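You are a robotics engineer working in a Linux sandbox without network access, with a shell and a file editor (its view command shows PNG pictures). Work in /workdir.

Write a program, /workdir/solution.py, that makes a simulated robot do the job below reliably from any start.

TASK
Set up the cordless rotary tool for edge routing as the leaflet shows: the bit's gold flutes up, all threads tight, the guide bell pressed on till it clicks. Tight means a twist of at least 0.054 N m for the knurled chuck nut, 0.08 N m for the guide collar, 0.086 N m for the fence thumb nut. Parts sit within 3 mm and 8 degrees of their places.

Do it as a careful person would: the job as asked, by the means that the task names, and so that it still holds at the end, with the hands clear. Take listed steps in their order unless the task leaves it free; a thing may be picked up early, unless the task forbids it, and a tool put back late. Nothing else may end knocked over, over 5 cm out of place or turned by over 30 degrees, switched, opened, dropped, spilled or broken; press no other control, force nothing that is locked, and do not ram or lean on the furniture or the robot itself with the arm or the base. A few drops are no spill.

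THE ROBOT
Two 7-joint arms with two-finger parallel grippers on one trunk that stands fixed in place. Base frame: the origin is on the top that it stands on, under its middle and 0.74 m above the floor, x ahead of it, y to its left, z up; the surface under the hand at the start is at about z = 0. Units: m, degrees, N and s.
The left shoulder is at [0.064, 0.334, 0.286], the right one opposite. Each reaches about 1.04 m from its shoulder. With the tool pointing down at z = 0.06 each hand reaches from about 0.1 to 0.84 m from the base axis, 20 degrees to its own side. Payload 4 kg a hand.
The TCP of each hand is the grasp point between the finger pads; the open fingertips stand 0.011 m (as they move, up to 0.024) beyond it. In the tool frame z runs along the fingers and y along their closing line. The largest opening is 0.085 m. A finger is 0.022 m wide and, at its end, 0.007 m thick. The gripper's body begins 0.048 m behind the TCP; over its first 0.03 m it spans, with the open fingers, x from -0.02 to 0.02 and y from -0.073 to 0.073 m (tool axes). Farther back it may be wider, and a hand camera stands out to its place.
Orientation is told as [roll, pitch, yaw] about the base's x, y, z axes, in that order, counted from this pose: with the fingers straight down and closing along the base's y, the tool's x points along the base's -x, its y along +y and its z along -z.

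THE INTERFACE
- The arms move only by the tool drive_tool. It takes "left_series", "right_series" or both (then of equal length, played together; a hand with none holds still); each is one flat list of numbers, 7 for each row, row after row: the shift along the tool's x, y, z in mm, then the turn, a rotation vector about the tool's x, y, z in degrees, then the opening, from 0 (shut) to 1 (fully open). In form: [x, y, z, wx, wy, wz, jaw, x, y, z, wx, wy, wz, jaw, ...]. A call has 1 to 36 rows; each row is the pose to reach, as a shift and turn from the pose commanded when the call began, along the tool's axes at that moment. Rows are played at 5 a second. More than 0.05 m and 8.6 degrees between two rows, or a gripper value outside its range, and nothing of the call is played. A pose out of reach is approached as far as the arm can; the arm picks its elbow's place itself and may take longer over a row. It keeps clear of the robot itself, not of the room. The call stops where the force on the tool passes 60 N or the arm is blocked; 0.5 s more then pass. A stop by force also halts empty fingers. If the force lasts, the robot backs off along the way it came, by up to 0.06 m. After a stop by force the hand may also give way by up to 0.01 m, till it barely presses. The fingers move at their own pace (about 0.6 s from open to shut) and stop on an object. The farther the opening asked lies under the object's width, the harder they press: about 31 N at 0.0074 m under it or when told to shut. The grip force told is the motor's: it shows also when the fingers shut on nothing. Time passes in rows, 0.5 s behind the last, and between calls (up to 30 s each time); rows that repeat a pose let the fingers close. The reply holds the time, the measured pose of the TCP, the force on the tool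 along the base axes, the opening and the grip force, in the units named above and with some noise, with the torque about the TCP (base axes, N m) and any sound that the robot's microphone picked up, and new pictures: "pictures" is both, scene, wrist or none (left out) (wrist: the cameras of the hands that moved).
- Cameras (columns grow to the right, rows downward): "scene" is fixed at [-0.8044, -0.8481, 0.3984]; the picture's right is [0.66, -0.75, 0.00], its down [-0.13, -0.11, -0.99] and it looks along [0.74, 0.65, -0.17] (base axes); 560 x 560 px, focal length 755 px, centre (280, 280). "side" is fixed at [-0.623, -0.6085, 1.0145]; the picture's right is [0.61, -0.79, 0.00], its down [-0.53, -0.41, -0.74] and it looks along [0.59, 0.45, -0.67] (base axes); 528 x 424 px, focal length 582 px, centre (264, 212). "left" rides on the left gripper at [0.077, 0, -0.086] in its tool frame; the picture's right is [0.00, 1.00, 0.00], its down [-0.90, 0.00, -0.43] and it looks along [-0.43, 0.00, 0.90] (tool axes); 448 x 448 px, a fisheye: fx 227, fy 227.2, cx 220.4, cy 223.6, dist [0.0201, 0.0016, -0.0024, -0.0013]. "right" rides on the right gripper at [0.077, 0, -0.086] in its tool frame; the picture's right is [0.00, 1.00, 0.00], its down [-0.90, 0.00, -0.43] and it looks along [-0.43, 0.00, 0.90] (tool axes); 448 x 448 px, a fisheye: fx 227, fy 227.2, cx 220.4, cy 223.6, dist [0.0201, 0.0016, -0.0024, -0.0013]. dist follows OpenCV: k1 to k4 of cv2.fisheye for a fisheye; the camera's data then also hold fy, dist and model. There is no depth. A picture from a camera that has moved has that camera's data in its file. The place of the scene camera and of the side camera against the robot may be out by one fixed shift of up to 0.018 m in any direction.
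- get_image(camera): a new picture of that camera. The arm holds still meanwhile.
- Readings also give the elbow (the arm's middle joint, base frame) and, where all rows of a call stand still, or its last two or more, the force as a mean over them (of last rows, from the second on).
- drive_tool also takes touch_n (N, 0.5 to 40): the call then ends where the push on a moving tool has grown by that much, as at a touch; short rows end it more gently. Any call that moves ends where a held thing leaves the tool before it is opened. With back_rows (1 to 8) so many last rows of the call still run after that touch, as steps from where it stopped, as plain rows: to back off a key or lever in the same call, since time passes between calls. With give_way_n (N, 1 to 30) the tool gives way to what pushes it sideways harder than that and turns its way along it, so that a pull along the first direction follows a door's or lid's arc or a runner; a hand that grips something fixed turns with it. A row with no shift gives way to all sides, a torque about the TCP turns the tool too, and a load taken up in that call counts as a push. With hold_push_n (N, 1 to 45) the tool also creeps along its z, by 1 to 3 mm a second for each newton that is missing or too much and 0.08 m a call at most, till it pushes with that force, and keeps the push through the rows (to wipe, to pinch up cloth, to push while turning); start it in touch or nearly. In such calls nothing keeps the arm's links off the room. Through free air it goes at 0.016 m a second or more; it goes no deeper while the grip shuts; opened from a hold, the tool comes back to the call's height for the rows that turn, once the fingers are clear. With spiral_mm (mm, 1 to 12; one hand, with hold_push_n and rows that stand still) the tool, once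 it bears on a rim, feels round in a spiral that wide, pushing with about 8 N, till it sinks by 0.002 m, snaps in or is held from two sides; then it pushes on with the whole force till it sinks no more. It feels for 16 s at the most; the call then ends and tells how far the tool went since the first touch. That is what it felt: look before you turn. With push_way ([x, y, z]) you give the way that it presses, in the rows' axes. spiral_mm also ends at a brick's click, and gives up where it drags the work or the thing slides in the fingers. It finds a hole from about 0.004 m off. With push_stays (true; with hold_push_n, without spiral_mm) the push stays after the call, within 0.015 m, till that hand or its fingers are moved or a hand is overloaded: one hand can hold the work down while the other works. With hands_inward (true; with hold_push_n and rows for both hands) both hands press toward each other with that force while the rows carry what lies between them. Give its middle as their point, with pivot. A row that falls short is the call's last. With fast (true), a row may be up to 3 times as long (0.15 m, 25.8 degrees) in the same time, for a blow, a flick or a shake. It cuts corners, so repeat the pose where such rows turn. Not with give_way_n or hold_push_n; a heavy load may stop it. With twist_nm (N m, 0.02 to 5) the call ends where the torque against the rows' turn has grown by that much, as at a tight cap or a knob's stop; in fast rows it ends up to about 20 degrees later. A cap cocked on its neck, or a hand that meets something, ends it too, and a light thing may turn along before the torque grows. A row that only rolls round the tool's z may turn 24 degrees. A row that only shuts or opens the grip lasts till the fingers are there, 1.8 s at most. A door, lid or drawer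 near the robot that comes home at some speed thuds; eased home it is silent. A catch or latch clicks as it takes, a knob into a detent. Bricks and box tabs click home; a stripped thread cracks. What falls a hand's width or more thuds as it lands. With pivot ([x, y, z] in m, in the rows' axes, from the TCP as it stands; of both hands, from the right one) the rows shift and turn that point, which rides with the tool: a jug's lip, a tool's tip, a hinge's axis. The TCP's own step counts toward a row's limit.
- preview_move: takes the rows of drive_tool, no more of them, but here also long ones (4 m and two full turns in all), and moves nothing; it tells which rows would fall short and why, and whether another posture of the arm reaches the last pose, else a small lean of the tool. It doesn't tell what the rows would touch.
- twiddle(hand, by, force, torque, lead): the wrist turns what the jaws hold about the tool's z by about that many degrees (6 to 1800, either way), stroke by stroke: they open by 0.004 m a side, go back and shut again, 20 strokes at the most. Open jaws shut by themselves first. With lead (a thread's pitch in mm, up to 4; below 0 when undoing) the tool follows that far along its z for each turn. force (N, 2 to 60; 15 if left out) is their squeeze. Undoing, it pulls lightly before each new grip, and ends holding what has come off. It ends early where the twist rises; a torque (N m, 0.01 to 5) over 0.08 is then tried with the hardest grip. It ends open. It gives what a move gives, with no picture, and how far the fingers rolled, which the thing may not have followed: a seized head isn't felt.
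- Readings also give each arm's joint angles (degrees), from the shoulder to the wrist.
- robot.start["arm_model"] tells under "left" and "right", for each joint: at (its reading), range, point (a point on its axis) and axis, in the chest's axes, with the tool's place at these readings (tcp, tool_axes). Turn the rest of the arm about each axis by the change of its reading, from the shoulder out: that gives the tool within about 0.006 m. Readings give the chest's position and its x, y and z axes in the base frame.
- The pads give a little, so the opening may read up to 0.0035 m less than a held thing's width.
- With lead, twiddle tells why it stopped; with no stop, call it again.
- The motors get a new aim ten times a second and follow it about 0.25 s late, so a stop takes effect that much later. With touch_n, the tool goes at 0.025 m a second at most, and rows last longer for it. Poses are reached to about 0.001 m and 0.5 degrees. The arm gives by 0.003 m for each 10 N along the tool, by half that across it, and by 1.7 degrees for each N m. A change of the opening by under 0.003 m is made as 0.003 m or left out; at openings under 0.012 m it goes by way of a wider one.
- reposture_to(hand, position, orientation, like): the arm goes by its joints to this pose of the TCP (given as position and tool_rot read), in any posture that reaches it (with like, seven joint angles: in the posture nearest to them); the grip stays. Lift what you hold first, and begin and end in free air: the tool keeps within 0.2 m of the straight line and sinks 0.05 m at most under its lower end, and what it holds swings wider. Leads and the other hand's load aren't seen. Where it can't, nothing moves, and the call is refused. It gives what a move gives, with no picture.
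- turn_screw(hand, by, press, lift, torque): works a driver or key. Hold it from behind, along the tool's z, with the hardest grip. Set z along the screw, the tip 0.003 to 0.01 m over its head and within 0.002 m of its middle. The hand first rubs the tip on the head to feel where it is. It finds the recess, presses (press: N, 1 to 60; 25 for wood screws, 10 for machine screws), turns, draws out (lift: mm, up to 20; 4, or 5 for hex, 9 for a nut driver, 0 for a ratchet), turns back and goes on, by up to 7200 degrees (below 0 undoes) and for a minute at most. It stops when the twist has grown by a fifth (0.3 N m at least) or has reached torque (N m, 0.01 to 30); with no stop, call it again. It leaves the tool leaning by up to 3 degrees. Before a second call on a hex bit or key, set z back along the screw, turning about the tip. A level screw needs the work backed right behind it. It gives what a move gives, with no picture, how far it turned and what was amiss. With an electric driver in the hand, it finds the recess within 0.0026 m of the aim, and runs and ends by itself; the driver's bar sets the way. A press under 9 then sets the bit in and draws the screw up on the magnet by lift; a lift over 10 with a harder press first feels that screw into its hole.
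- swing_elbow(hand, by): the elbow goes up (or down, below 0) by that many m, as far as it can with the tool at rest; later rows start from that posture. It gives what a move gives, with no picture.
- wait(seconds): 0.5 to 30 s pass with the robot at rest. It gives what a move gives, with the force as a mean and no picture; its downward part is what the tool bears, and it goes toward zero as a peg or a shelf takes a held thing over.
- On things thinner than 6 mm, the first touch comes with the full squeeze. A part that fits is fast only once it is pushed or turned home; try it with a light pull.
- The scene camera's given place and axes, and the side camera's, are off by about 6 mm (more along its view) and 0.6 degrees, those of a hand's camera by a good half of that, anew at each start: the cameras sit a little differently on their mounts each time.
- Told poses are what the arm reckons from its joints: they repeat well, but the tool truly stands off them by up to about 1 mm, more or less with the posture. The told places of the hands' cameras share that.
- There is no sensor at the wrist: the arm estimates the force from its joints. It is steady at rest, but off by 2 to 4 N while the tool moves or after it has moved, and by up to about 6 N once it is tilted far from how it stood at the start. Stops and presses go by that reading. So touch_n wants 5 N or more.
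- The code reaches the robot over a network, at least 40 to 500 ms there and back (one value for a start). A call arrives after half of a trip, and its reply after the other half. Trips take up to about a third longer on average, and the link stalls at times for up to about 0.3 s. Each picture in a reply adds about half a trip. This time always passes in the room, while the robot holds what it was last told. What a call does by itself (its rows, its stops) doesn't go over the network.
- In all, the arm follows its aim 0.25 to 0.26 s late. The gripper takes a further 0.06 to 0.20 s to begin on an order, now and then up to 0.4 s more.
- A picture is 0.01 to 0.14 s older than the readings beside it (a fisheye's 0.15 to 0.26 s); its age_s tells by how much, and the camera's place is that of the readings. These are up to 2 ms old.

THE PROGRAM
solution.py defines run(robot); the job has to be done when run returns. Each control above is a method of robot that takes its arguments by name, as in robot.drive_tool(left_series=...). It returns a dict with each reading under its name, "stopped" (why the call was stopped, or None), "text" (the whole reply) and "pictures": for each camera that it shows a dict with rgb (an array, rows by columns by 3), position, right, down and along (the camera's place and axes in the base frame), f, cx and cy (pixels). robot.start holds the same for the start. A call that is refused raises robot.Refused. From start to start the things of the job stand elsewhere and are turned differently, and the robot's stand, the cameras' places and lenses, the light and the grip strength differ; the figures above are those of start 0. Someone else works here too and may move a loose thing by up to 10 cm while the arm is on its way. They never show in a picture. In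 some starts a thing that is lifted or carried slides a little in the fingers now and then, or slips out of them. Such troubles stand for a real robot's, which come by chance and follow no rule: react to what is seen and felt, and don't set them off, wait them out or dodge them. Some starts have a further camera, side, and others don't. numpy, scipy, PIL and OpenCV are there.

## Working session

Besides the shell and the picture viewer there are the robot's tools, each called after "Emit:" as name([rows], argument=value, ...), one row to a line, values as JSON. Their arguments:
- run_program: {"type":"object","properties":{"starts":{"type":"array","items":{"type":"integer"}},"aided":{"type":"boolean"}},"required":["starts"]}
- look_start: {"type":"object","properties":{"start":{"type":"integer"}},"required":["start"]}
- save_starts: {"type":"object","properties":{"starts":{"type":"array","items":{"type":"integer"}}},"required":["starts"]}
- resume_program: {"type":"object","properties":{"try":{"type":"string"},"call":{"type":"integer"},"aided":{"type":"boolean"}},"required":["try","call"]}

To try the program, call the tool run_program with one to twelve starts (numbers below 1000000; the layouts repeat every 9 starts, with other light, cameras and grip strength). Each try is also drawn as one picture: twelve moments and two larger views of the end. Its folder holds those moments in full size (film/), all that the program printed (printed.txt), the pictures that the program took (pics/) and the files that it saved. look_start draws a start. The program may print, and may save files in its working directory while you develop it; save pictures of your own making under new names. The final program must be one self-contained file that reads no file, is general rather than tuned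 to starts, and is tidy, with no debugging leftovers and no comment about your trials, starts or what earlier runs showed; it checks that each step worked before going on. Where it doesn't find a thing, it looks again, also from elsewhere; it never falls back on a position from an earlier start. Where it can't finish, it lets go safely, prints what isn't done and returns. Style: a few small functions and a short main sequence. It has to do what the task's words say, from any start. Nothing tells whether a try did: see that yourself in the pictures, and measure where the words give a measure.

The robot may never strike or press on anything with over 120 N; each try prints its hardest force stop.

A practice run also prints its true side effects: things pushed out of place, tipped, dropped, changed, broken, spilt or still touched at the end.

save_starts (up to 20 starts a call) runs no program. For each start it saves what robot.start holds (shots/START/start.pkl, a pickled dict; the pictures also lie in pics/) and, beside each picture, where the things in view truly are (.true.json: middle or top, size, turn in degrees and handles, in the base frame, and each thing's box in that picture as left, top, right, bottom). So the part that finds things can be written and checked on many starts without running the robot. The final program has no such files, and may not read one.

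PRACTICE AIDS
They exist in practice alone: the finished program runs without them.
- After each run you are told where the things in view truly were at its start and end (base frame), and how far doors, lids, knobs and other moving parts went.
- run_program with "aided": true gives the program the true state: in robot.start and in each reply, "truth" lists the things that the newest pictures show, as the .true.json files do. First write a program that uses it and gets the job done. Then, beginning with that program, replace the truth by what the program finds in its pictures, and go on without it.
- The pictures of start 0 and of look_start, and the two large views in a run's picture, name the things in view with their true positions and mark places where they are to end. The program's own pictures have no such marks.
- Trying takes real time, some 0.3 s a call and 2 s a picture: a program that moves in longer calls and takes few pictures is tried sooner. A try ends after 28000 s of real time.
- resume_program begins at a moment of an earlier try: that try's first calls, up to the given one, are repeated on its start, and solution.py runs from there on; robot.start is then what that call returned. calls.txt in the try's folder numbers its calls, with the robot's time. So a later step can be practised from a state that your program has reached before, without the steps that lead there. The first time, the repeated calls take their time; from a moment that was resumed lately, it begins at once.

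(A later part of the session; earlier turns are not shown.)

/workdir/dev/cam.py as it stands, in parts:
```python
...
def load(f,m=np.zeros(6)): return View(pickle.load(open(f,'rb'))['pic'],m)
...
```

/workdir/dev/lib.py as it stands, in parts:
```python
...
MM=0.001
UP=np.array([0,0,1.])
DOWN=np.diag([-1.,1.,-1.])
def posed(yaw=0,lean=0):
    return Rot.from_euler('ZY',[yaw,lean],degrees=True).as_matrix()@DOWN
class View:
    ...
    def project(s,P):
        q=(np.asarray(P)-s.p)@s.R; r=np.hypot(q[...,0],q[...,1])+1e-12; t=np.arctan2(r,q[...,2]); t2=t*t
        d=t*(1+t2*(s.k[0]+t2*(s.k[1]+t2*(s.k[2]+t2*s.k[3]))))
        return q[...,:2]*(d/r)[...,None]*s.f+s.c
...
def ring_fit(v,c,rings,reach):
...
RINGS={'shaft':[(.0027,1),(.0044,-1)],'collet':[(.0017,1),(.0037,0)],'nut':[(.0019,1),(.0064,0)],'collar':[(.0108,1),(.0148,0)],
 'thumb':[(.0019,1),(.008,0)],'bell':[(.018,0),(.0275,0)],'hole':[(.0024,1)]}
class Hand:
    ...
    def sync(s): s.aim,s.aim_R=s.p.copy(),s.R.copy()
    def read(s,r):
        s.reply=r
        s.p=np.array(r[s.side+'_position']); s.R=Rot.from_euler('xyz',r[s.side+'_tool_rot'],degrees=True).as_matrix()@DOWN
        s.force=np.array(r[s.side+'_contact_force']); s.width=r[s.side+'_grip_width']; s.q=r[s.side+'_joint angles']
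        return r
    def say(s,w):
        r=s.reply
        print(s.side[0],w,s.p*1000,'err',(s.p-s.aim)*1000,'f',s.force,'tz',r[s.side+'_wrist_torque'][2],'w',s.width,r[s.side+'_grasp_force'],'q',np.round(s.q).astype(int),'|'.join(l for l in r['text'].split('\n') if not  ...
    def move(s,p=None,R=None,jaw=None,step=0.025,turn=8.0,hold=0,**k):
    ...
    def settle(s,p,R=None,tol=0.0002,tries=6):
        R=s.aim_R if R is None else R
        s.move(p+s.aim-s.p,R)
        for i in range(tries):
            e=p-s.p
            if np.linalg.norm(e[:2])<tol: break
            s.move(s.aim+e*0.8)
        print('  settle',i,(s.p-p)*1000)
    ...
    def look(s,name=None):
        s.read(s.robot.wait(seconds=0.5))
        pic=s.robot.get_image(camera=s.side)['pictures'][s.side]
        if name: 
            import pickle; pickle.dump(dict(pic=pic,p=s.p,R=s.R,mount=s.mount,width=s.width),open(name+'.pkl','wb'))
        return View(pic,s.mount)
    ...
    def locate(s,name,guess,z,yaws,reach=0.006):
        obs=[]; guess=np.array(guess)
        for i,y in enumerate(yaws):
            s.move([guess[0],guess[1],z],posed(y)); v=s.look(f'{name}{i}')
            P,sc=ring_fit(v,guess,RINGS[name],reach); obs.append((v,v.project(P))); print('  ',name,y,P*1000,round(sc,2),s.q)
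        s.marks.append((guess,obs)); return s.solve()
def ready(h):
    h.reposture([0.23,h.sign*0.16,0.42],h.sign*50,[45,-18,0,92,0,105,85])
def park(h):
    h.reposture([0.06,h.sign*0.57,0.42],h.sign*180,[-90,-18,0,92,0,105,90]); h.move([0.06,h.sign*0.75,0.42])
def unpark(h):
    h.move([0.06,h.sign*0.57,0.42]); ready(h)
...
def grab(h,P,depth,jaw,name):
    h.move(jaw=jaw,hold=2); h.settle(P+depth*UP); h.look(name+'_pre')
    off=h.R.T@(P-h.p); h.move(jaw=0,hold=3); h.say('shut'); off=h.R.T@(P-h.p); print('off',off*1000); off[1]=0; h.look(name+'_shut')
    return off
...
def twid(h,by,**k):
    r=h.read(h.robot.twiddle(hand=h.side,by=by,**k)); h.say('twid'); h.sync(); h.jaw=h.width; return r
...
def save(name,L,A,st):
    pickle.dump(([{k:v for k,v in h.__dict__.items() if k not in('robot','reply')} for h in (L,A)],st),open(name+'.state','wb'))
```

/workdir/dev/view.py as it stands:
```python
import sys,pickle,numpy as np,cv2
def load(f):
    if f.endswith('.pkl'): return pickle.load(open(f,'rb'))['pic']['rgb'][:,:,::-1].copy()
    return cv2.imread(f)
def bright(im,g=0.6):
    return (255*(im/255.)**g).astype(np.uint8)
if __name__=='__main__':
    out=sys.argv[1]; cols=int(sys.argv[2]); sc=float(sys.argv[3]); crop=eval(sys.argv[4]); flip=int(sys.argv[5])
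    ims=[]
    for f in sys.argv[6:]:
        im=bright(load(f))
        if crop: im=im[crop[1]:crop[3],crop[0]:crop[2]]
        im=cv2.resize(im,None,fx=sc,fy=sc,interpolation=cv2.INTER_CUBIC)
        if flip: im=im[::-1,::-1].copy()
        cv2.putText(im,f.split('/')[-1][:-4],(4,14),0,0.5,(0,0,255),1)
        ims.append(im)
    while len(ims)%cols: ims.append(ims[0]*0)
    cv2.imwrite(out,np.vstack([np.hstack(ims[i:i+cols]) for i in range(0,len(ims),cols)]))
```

View /workdir/dev/a.png

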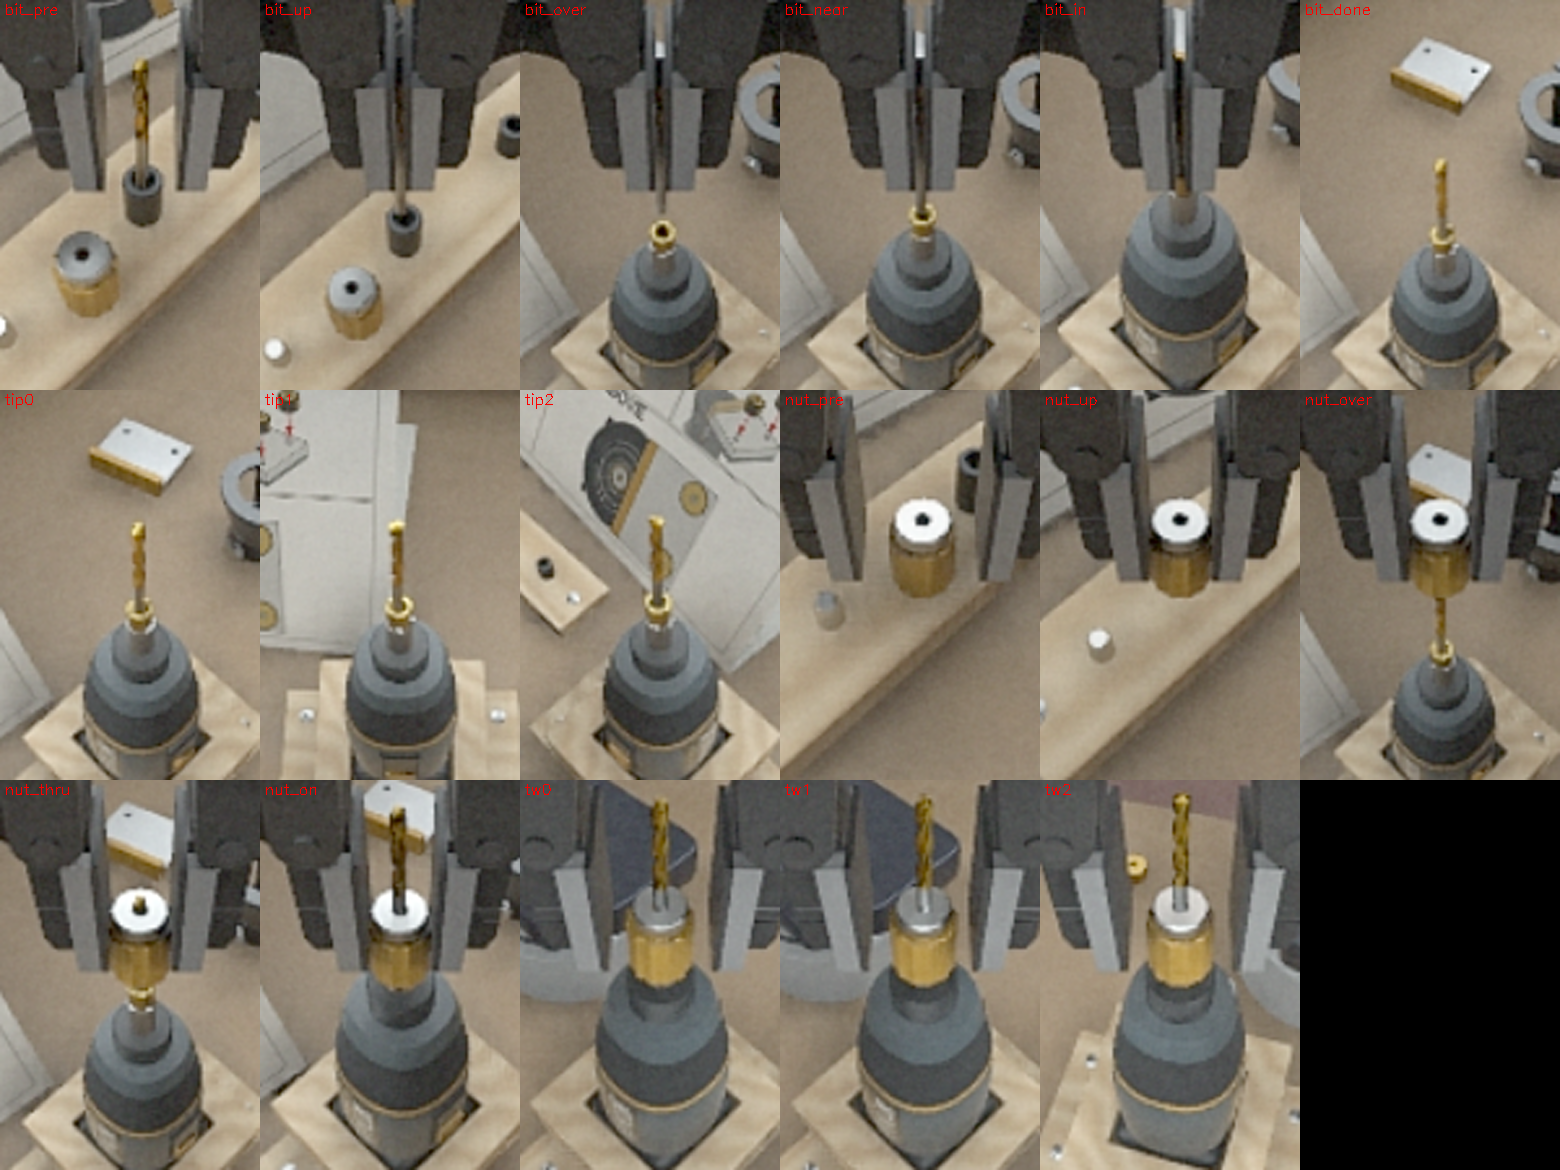

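```bash
cd /workdir
cat dev/lib.py > solution.py; cat >> solution.py <<'E'
def down(h,dist,step=0.002,lag=0.0015):
    for i in range(int(round(dist/step))):
        h.move(h.aim-step*UP)
        if h.p[2]-h.aim[2]>lag: break
    h.say('down')
def run(robot):
    print(list(robot.start))
    robot.start=robot.wait(seconds=0.5)
    L=Hand(robot,'left'); A=Hand(robot,'right'); st={}
    A.mount=np.r_[np.array([-0.25,1.45,-0.51])*MM,np.radians([-0.02,0.07,0.04])]; S=st['S']=np.array([.1252,-.0499,.167])
    yaw=Rot.from_matrix(A.R@DOWN.T).as_euler('xyz',degrees=True)[2]; print(yaw)
    A.aim_R=posed(yaw)
    twid(A,90,force=15,torque=0.07,lead=0.8)
    twid(A,90,force=15,torque=0.1,lead=0.8)
    A.move(A.aim+0.07*UP); A.move(R=posed(-90),jaw=0.085); K=np.array([.055,.103,.033])
    A.move([*K[:2],0.26]); K=A.locate('collar',K,0.08,[-50,-90,-130]); A.move(R=posed(-90))
    off=grab(A,K,0.007,0.045,'collar'); A.move([*K[:2],0.28]); A.move([*S[:2],0.28],posed(0))
    A.settle(np.array([*S[:2],0.22])-A.aim_R@off); A.look('collar_over')
    A.settle(np.array([*S[:2],0.19])-A.aim_R@off); down(A,0.04); A.look('collar_on'); A.move(A.aim+0.001*UP)
    for i in range(5):
        r=twid(A,360,force=15,torque=0.1,lead=1.5); A.look(f'tw{i}')
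        if 'rose' in r['text']: break
    A.move(A.aim+0.08*UP); A.move([0.23,-0.16,0.42],posed(-50)); ready(A); park(A); unpark(L); save('a',L,A,st)
E
```

```text
(no output)
```

Emit:
resume_program(try="009_start17", call=214)

```text
start 17: the program crashed; ended at 466 s after 69 calls; force stops 0; side effects: none; picture: runs/010_start17/film.png
truly, at the start (base frame, m): collet middle [0.155, 0.08, 0.023], turned -90.0 degrees; fluted trimming bit middle [0.155, 0.13, 0.041], turned -90.0 degrees; edge fence middle [0.28, -0.203, 0.009], turned -76.0 degrees; knurled chuck nut middle [0.148, 0.156, 0.023], turned -91.0 degrees; guide collar middle [0.055, 0.103, 0.017], turned -70.0 degrees; guide bell middle [0.178, -0.221, 0.036], turned -92.0 degrees; fence thumb nut middle [0.093, -0.186, 0.007], turned -108.0 degrees; fence thumb nut middle [-0.025, -0.122, 0.007], turned -112.0 degrees; edge guide leaflet middle [0.303, 0.159, 0.133], turned -96.0 degrees; cordless rotary tool middle [0.125, -0.05, 0.087], turned -90.0 degrees
truly, at the end (base frame, m): collet middle [0.125, -0.05, 0.165], turned -113.0 degrees; fluted trimming bit middle [0.125, -0.05, 0.183], turned -75.0 degrees; edge fence middle [0.28, -0.203, 0.009], turned -76.0 degrees; knurled chuck nut middle [0.125, -0.05, 0.169], turned -90.0 degrees; guide collar middle [0.125, -0.05, 0.158], turned 24.0 degrees; guide bell middle [0.178, -0.221, 0.036], turned -92.0 degrees; fence thumb nut middle [0.093, -0.186, 0.007], turned -108.0 degrees; fence thumb nut middle [-0.025, -0.122, 0.007], turned -112.0 degrees; edge guide leaflet middle [0.303, 0.159, 0.133], turned -96.0 degrees; cordless rotary tool middle [0.125, -0.05, 0.087], turned -89.0 degrees; new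 rubber drum middle [0.145, -0.91, 0.03], turned -90.0 degrees; sander leaflet middle [0.339, -0.65, 0.133], turned -90.0 degrees
8 124   2  49 -73] fingers rolled: 2.0|strokes: 2|stopped: the twist at the wrist rose to the torque asked for
   collar -50 [ 55.17 103.34  33.  ] 0.41 [71.9, 37.5, -27.6, 106.3, 24.9, 42.3, 16.9]
   collar -90 [ 54.9  104.45  33.  ] 0.47 [79.1, 35.4, -16.7, 106.9, 15.2, 39.5, -14.3]
   collar -130 [ 55.79 104.8   33.  ] 0.47 [86.5, 34.3, -5.8, 107.1, 5.2, 38.7, -45.0]
  mount [ 1.03  1.87 -0.11] [-0.04  0.02 -0.  ] P [ 56.27 103.75  32.98] res [ 0.13 -0.06] [-0.21  0.18] [ 0.08 -0.1 ]
  settle 5 [-0.07 -0.35  0.02]
r shut [ 56.2 103.4  40. ] err [-0.58 -0.04  0.48] f [ 1.  -0.6  2.3] tz 0.2 w 0.0285 37.2 q [ 80  40 -15 108  17  34 -16] 
off [0.35 0.08 7.02]
  settle 5 [ 0.45 -0.1   0.48]
  settle 5 [ 0.15 -0.1  -0.12]
r down [125.4 -50.2 185.2] err [-0.16  0.26  2.63] f [ 0.4 -1.8  7.9] tz -0.05 w 0.0285 37.6 q [ 52   9 -28 124   6  49  97] 
r twid [126.1 -50.3 183.1] err [ 0.54  0.16 -0.47] f [1.1 1.  1.1] tz 0.14 w 0.0437 0.0 q [ 65   8 -13 124   2  48 -79] fingers rolled: 360.0|strokes: 3
r twid [124.6 -50.8 181. ] err [-1.5 -0.5 -2.1] f [ 1.6 -1.   2.9] tz 0.2 w 0.0437 0.1 q [ 52   9 -28 124   6  48 -17] fingers rolled: 323.0|strokes: 4|stopped: the twist at the wrist rose to the torque asked for
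r rep [ 229.7 -160.   420. ] err [-0.3  0.   0. ] f [1.7 0.7 0.9] tz -0.08 w 0.0437 0.0 q [ 43 -10  -2  95   0  95  86] 
r rep [  59.1 -570.2  419.5] err [-0.9 -0.2 -0.5] f [ 2.7 -1.3  1.9] tz 0.07 w 0.0437 0.0 q [-86 -10   4  95   1  95  90] 
l rep [230.  159.8 419.6] err [ 0.  -0.2 -0.4] f [ 0.3 -2.4  0.6] tz -0.01 w 0.0853 0.0 q [ 43 -10  -1  95   0  95  85] 
Traceback (most recent call last):
  File "solution.py", line 197, in run
    A.move(A.aim+0.08*UP); A.move([0.23,-0.16,0.42],posed(-50)); ready(A); park(A); unpark(L); save('a',L,A,st)
                                                                                               ~~~~^^^^^^^^^^^^
  File "solution.py", line 174, in save
    pickle.dump(([{k:v for k,v in h.__dict__.items() if k not in('robot','reply')} for h in (L,A)],st),open(name+'.state','wb'))
    ~~~~~~~~~~~^^^^^^^^^^^^^^^^^^^^^^^^^^^^^^^^^^^^^^^^^^^^^^^^^^^^^^^^^^^^^^^^^^^^^^^^^^^^^^^^^^^^^^^^^^^^^^^^^^^^^^^^^^^^^^^^^
_pickle.PicklingError: Can't pickle <class '<run_path>.View'>: import of module '<run_path>' failed
```

```bash
cd /workdir; R=$(ls -d runs/* | tail -1); head -8 $R/printed.txt | cut -c1-250; python3 dev/view.py dev/a.png 4 2.4 "(145,170,305,330)" 1 $R/collar_{pre,shut,over,on}.pkl $R/tw?.pkl; tail -1 $R/calls.txt
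```

```text
['stopped', 'text', 't', 'left_position', 'left_tool_rot', 'left_contact_force', 'left_wrist_torque', 'left_grip_width', 'left_grasp_force', 'left_joint angles', 'left_elbow', 'right_position', 'right_tool_rot', 'right_contact_force', 'right_wrist_to
-163.99999999999997
r twid [125.7 -50.1 191.3] err [ 0.1  0.3 -0.2] f [ 2.  -1.1  2.7] tz -0.08 w 0.0223 0.1 q [ 59   7 -19 124   2  49 -64] fingers rolled: 1.0|strokes: 2|stopped: the twist at the wrist rose to the torque asked for
r twid [125.2 -50.4 191.1] err [-0.5 -0.3 -0.2] f [ 1.1 -0.4  0.5] tz 0.08 w 0.0229 0.1 q [ 60   7 -18 124   2  49 -73] fingers rolled: 2.0|strokes: 2|stopped: the twist at the wrist rose to the torque asked for
   collar -50 [ 55.17 103.34  33.  ] 0.41 [71.9, 37.5, -27.6, 106.3, 24.9, 42.3, 16.9]
   collar -90 [ 54.9  104.45  33.  ] 0.47 [79.1, 35.4, -16.7, 106.9, 15.2, 39.5, -14.3]
   collar -130 [ 55.79 104.8   33.  ] 0.47 [86.5, 34.3, -5.8, 107.1, 5.2, 38.7, -45.0]
  mount [ 1.03  1.87 -0.11] [-0.04  0.02 -0.  ] P [ 56.27 103.75  32.98] res [ 0.13 -0.06] [-0.21  0.18] [ 0.08 -0.1 ]
283 466.1 s reposture_to
```

View /workdir/dev/a.png

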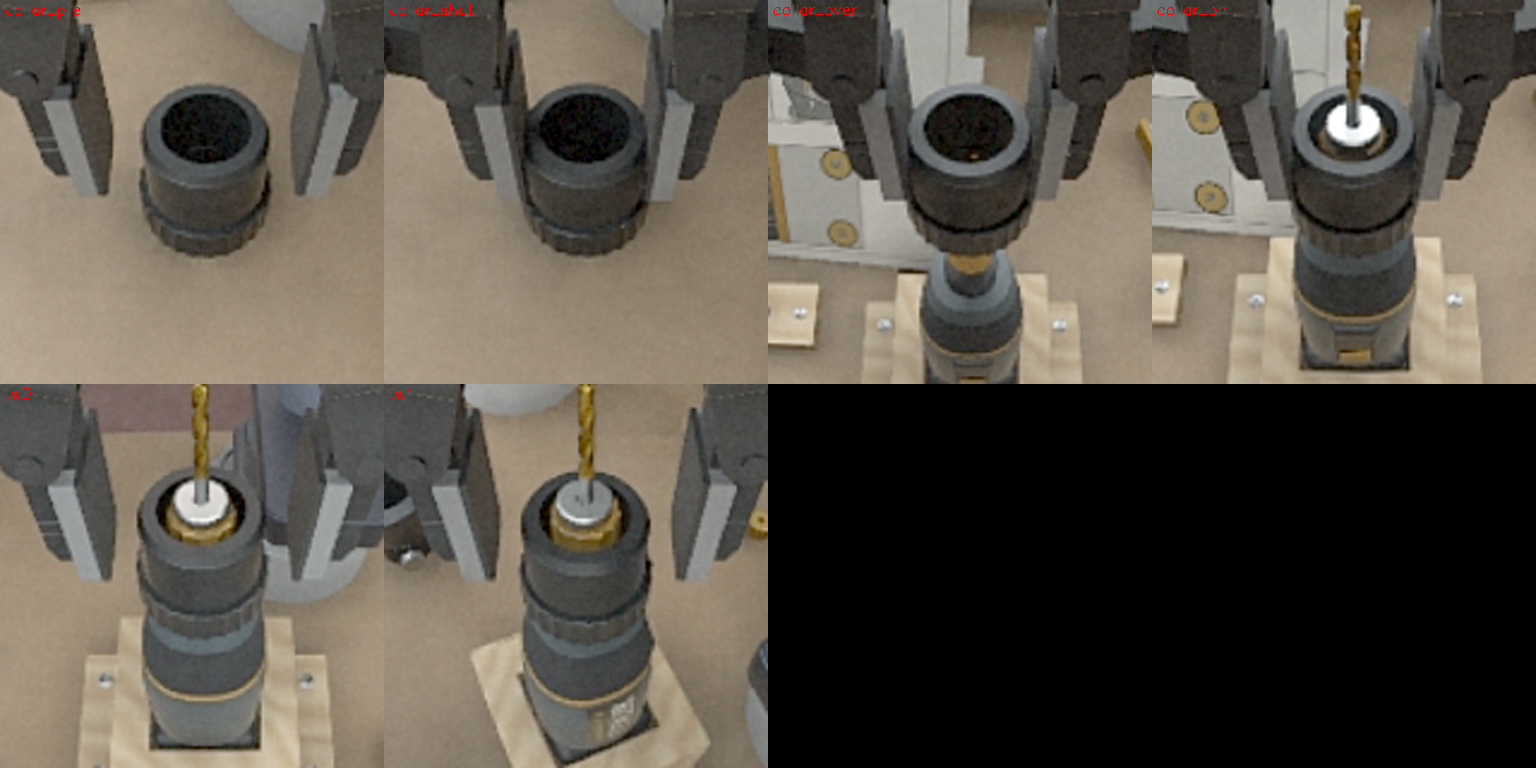

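```bash
cd /workdir
cat >> dev/lib.py <<'E'
def down(h,dist,step=0.002,lag=0.0015):
    for i in range(int(round(dist/step))):
        h.move(h.aim-step*UP)
        if h.p[2]-h.aim[2]>lag: break
    h.say('down')
def save(name,L,A,st):
    pickle.dump(([{k:v for k,v in h.__dict__.items() if k not in('robot','reply','marks')} for h in (L,A)],st),open(name+'.state','wb'))
def restore(f,L,A):
    hs,st=pickle.load(open(f,'rb')); L.__dict__.update(hs[0]); A.__dict__.update(hs[1]); return st
E
cat dev/lib.py > solution.py; cat >> solution.py <<'E'
def run(robot):
    L=Hand(robot,'left'); A=Hand(robot,'right'); st={}
    L.aim_R=posed(50); S=np.array([.125,-.05,.1745])
    L.move([*S[:2],0.30]); 
    for y in (30,90,150): L.move([*S[:2],0.23],posed(y)); L.look(f'top{y}')
    L.move(L.aim+0.04*UP); L.move([0.12,-0.17,0.27],posed(150)); L.move([0.12,-0.17,0.15])
    L.locate('thumb',[0.093,-0.186,0.014],0.07,[200,160,0+130],0.012)
    L.move(L.aim+0.08*UP); L.move([0.18,-0.2,0.15],posed(90))
    B=np.array([0.1785,-0.206,0.054]); obs=[]
    for y in (140,90,30):
        L.move([*B[:2],0.1],posed(y)); v=L.look(f'bell{y}'); P,s=ring_fit(v,B,RINGS['bell'],0.008); print(P*1000,s); obs.append((v,v.project(P)))
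    B=least_squares(lambda P:np.concatenate([v.project(P)-uv for v,uv in obs]),B,x_scale=0.001).x; print('bell',B*1000)
    L.move([*B[:2],0.1],posed(88))
    off=grab(L,B,0.008,0.07,'bell'); L.move([*B[:2],0.3]); L.look('bell_up'); L.move([*S[:2],0.3],posed(90))
    L.settle(np.array([*S[:2],0.245])-L.aim_R@off); L.look('bell_over')
    L.settle(np.array([*S[:2],0.234])-L.aim_R@off); down(L,0.04,lag=0.002); L.look('bell_on')
    r=L.read(robot.drive_tool(left_series=[0,0,0,0,0,0,0]*10,hold_push_n=20)); L.say('push'); L.sync(); L.look('bell_p1')
    r=L.read(robot.drive_tool(left_series=[0,0,0,0,0,0,0]*10,hold_push_n=35)); L.say('push'); L.sync(); L.look('bell_p2')
    st['off']=off; save('a',L,A,st)
E
```

```text
(no output)
```

Emit:
resume_program(try="010_start17", call=283)

```text
start 17: the program ran to its end; ended at 558 s after 90 calls; force stops 0; side effects: eg bell is still touched; picture: runs/011_start17/film.png
truly, at the start (base frame, m): collet middle [0.155, 0.08, 0.023], turned -90.0 degrees; fluted trimming bit middle [0.155, 0.13, 0.041], turned -90.0 degrees; edge fence middle [0.28, -0.203, 0.009], turned -76.0 degrees; knurled chuck nut middle [0.148, 0.156, 0.023], turned -91.0 degrees; guide collar middle [0.055, 0.103, 0.017], turned -70.0 degrees; guide bell middle [0.178, -0.221, 0.036], turned -92.0 degrees; fence thumb nut middle [0.093, -0.186, 0.007], turned -108.0 degrees; fence thumb nut middle [-0.025, -0.122, 0.007], turned -112.0 degrees; edge guide leaflet middle [0.303, 0.159, 0.133], turned -96.0 degrees; cordless rotary tool middle [0.125, -0.05, 0.087], turned -90.0 degrees
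truly, at the end (base frame, m): fluted trimming bit middle [0.125, -0.052, 0.183], turned -76.0 degrees; edge fence middle [0.28, -0.203, 0.009], turned -76.0 degrees; knurled chuck nut middle [0.126, -0.052, 0.169], turned -91.0 degrees; guide collar middle [0.126, -0.051, 0.158], turned 23.0 degrees; guide bell middle [0.126, -0.065, 0.189], turned -90.0 degrees; fence thumb nut middle [0.093, -0.186, 0.007], turned -108.0 degrees; fence thumb nut middle [-0.025, -0.122, 0.007], turned -112.0 degrees; cordless rotary tool middle [0.126, -0.051, 0.087], turned -90.0 degrees; edge guide leaflet middle [0.303, 0.159, 0.133], turned -96.0 degrees; new rubber drum middle [0.145, -0.91, 0.03], turned -90.0 degrees; sander leaflet middle [0.339, -0.65, 0.133], turned -90.0 degrees
   thumb 200 [  89.92 -189.46   14.  ] 0.96 [92.6, 43.1, 10.5, 90.2, -9.5, 47.7, -98.3]
   thumb 160 [  88.44 -186.21   14.  ] 0.97 [86.3, 43.0, -0.1, 89.8, 0.4, 47.2, -66.9]
   thumb 130 [  89.06 -183.98   14.  ] 0.87 [81.3, 43.5, -8.2, 89.6, 7.9, 47.6, -42.9]
  mount [-1.79 -3.67  0.26] [ 0.07 -0.04  0.  ] P [  93.41 -186.06   14.04] res [ 0.07 -0.07] [-0.11  0.16] [ 0.02 -0.08]
[ 179.33 -206.29   54.  ] 0.46197510287419447
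[ 177.5  -206.58   54.  ] 0.4664698334465932
[ 176.46 -207.01   54.  ] 0.4847243137753771
bell [ 177.8  -205.54   51.48]
  settle 5 [-0.4  -0.06  0.02]
l shut [ 177.7 -205.7   59.7] err [ 0.01 -0.01  0.64] f [ 1.1 -0.2 -0.4] tz -0.14 w 0.0577 36.9 q [ 67  49 -18  82  18  52   1] 
off [-0.15 -0.1   8.22]
  settle 5 [ 0.2  -0.15  0.38]
  settle 5 [-0.3  -0.05  0.08]
l down [125.1 -50.1 214.4] err [-0.12 -0.    2.71] f [-0.7  0.8  5.2] tz -0.03 w 0.0577 36.6 q [ 61  18 -25 105   9  58   1] 
l push [125.5 -50.9 214.1] err [ 0.28 -0.8   2.41] f [-1.7  3.5 20.3] tz -0.05 w 0.0577 36.6 q [ 61  18 -25 105   9  58   1] 
l push [125.6 -52.2 194.4] err [  0.1  -1.3 -19.7] f [ 0.1  1.8 25.6] tz -0.04 w 0.0577 35.8 q [ 61  20 -24 107  10  54   0] heard: snap
```

```bash
cd /workdir; R=$(ls -d runs/* | tail -1); head -8 $R/printed.txt | cut -c1-250; python3 dev/view.py dev/a.png 4 1.7 "(105,100,335,350)" 1 $R/top90.pkl $R/bell90.pkl $R/bell_{pre,shut,over,on,p1,p2}.pkl; tail -1 $R/calls.txt
```

```text
   thumb 200 [  89.92 -189.46   14.  ] 0.96 [92.6, 43.1, 10.5, 90.2, -9.5, 47.7, -98.3]
   thumb 160 [  88.44 -186.21   14.  ] 0.97 [86.3, 43.0, -0.1, 89.8, 0.4, 47.2, -66.9]
   thumb 130 [  89.06 -183.98   14.  ] 0.87 [81.3, 43.5, -8.2, 89.6, 7.9, 47.6, -42.9]
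  mount [-1.79 -3.67  0.26] [ 0.07 -0.04  0.  ] P [  93.41 -186.06   14.04] res [ 0.07 -0.07] [-0.11  0.16] [ 0.02 -0.08]
[ 179.33 -206.29   54.  ] 0.46197510287419447
[ 177.5  -206.58   54.  ] 0.4664698334465932
[ 176.46 -207.01   54.  ] 0.4847243137753771
bell [ 177.8  -205.54   51.48]
373 557.7 s get_image
```

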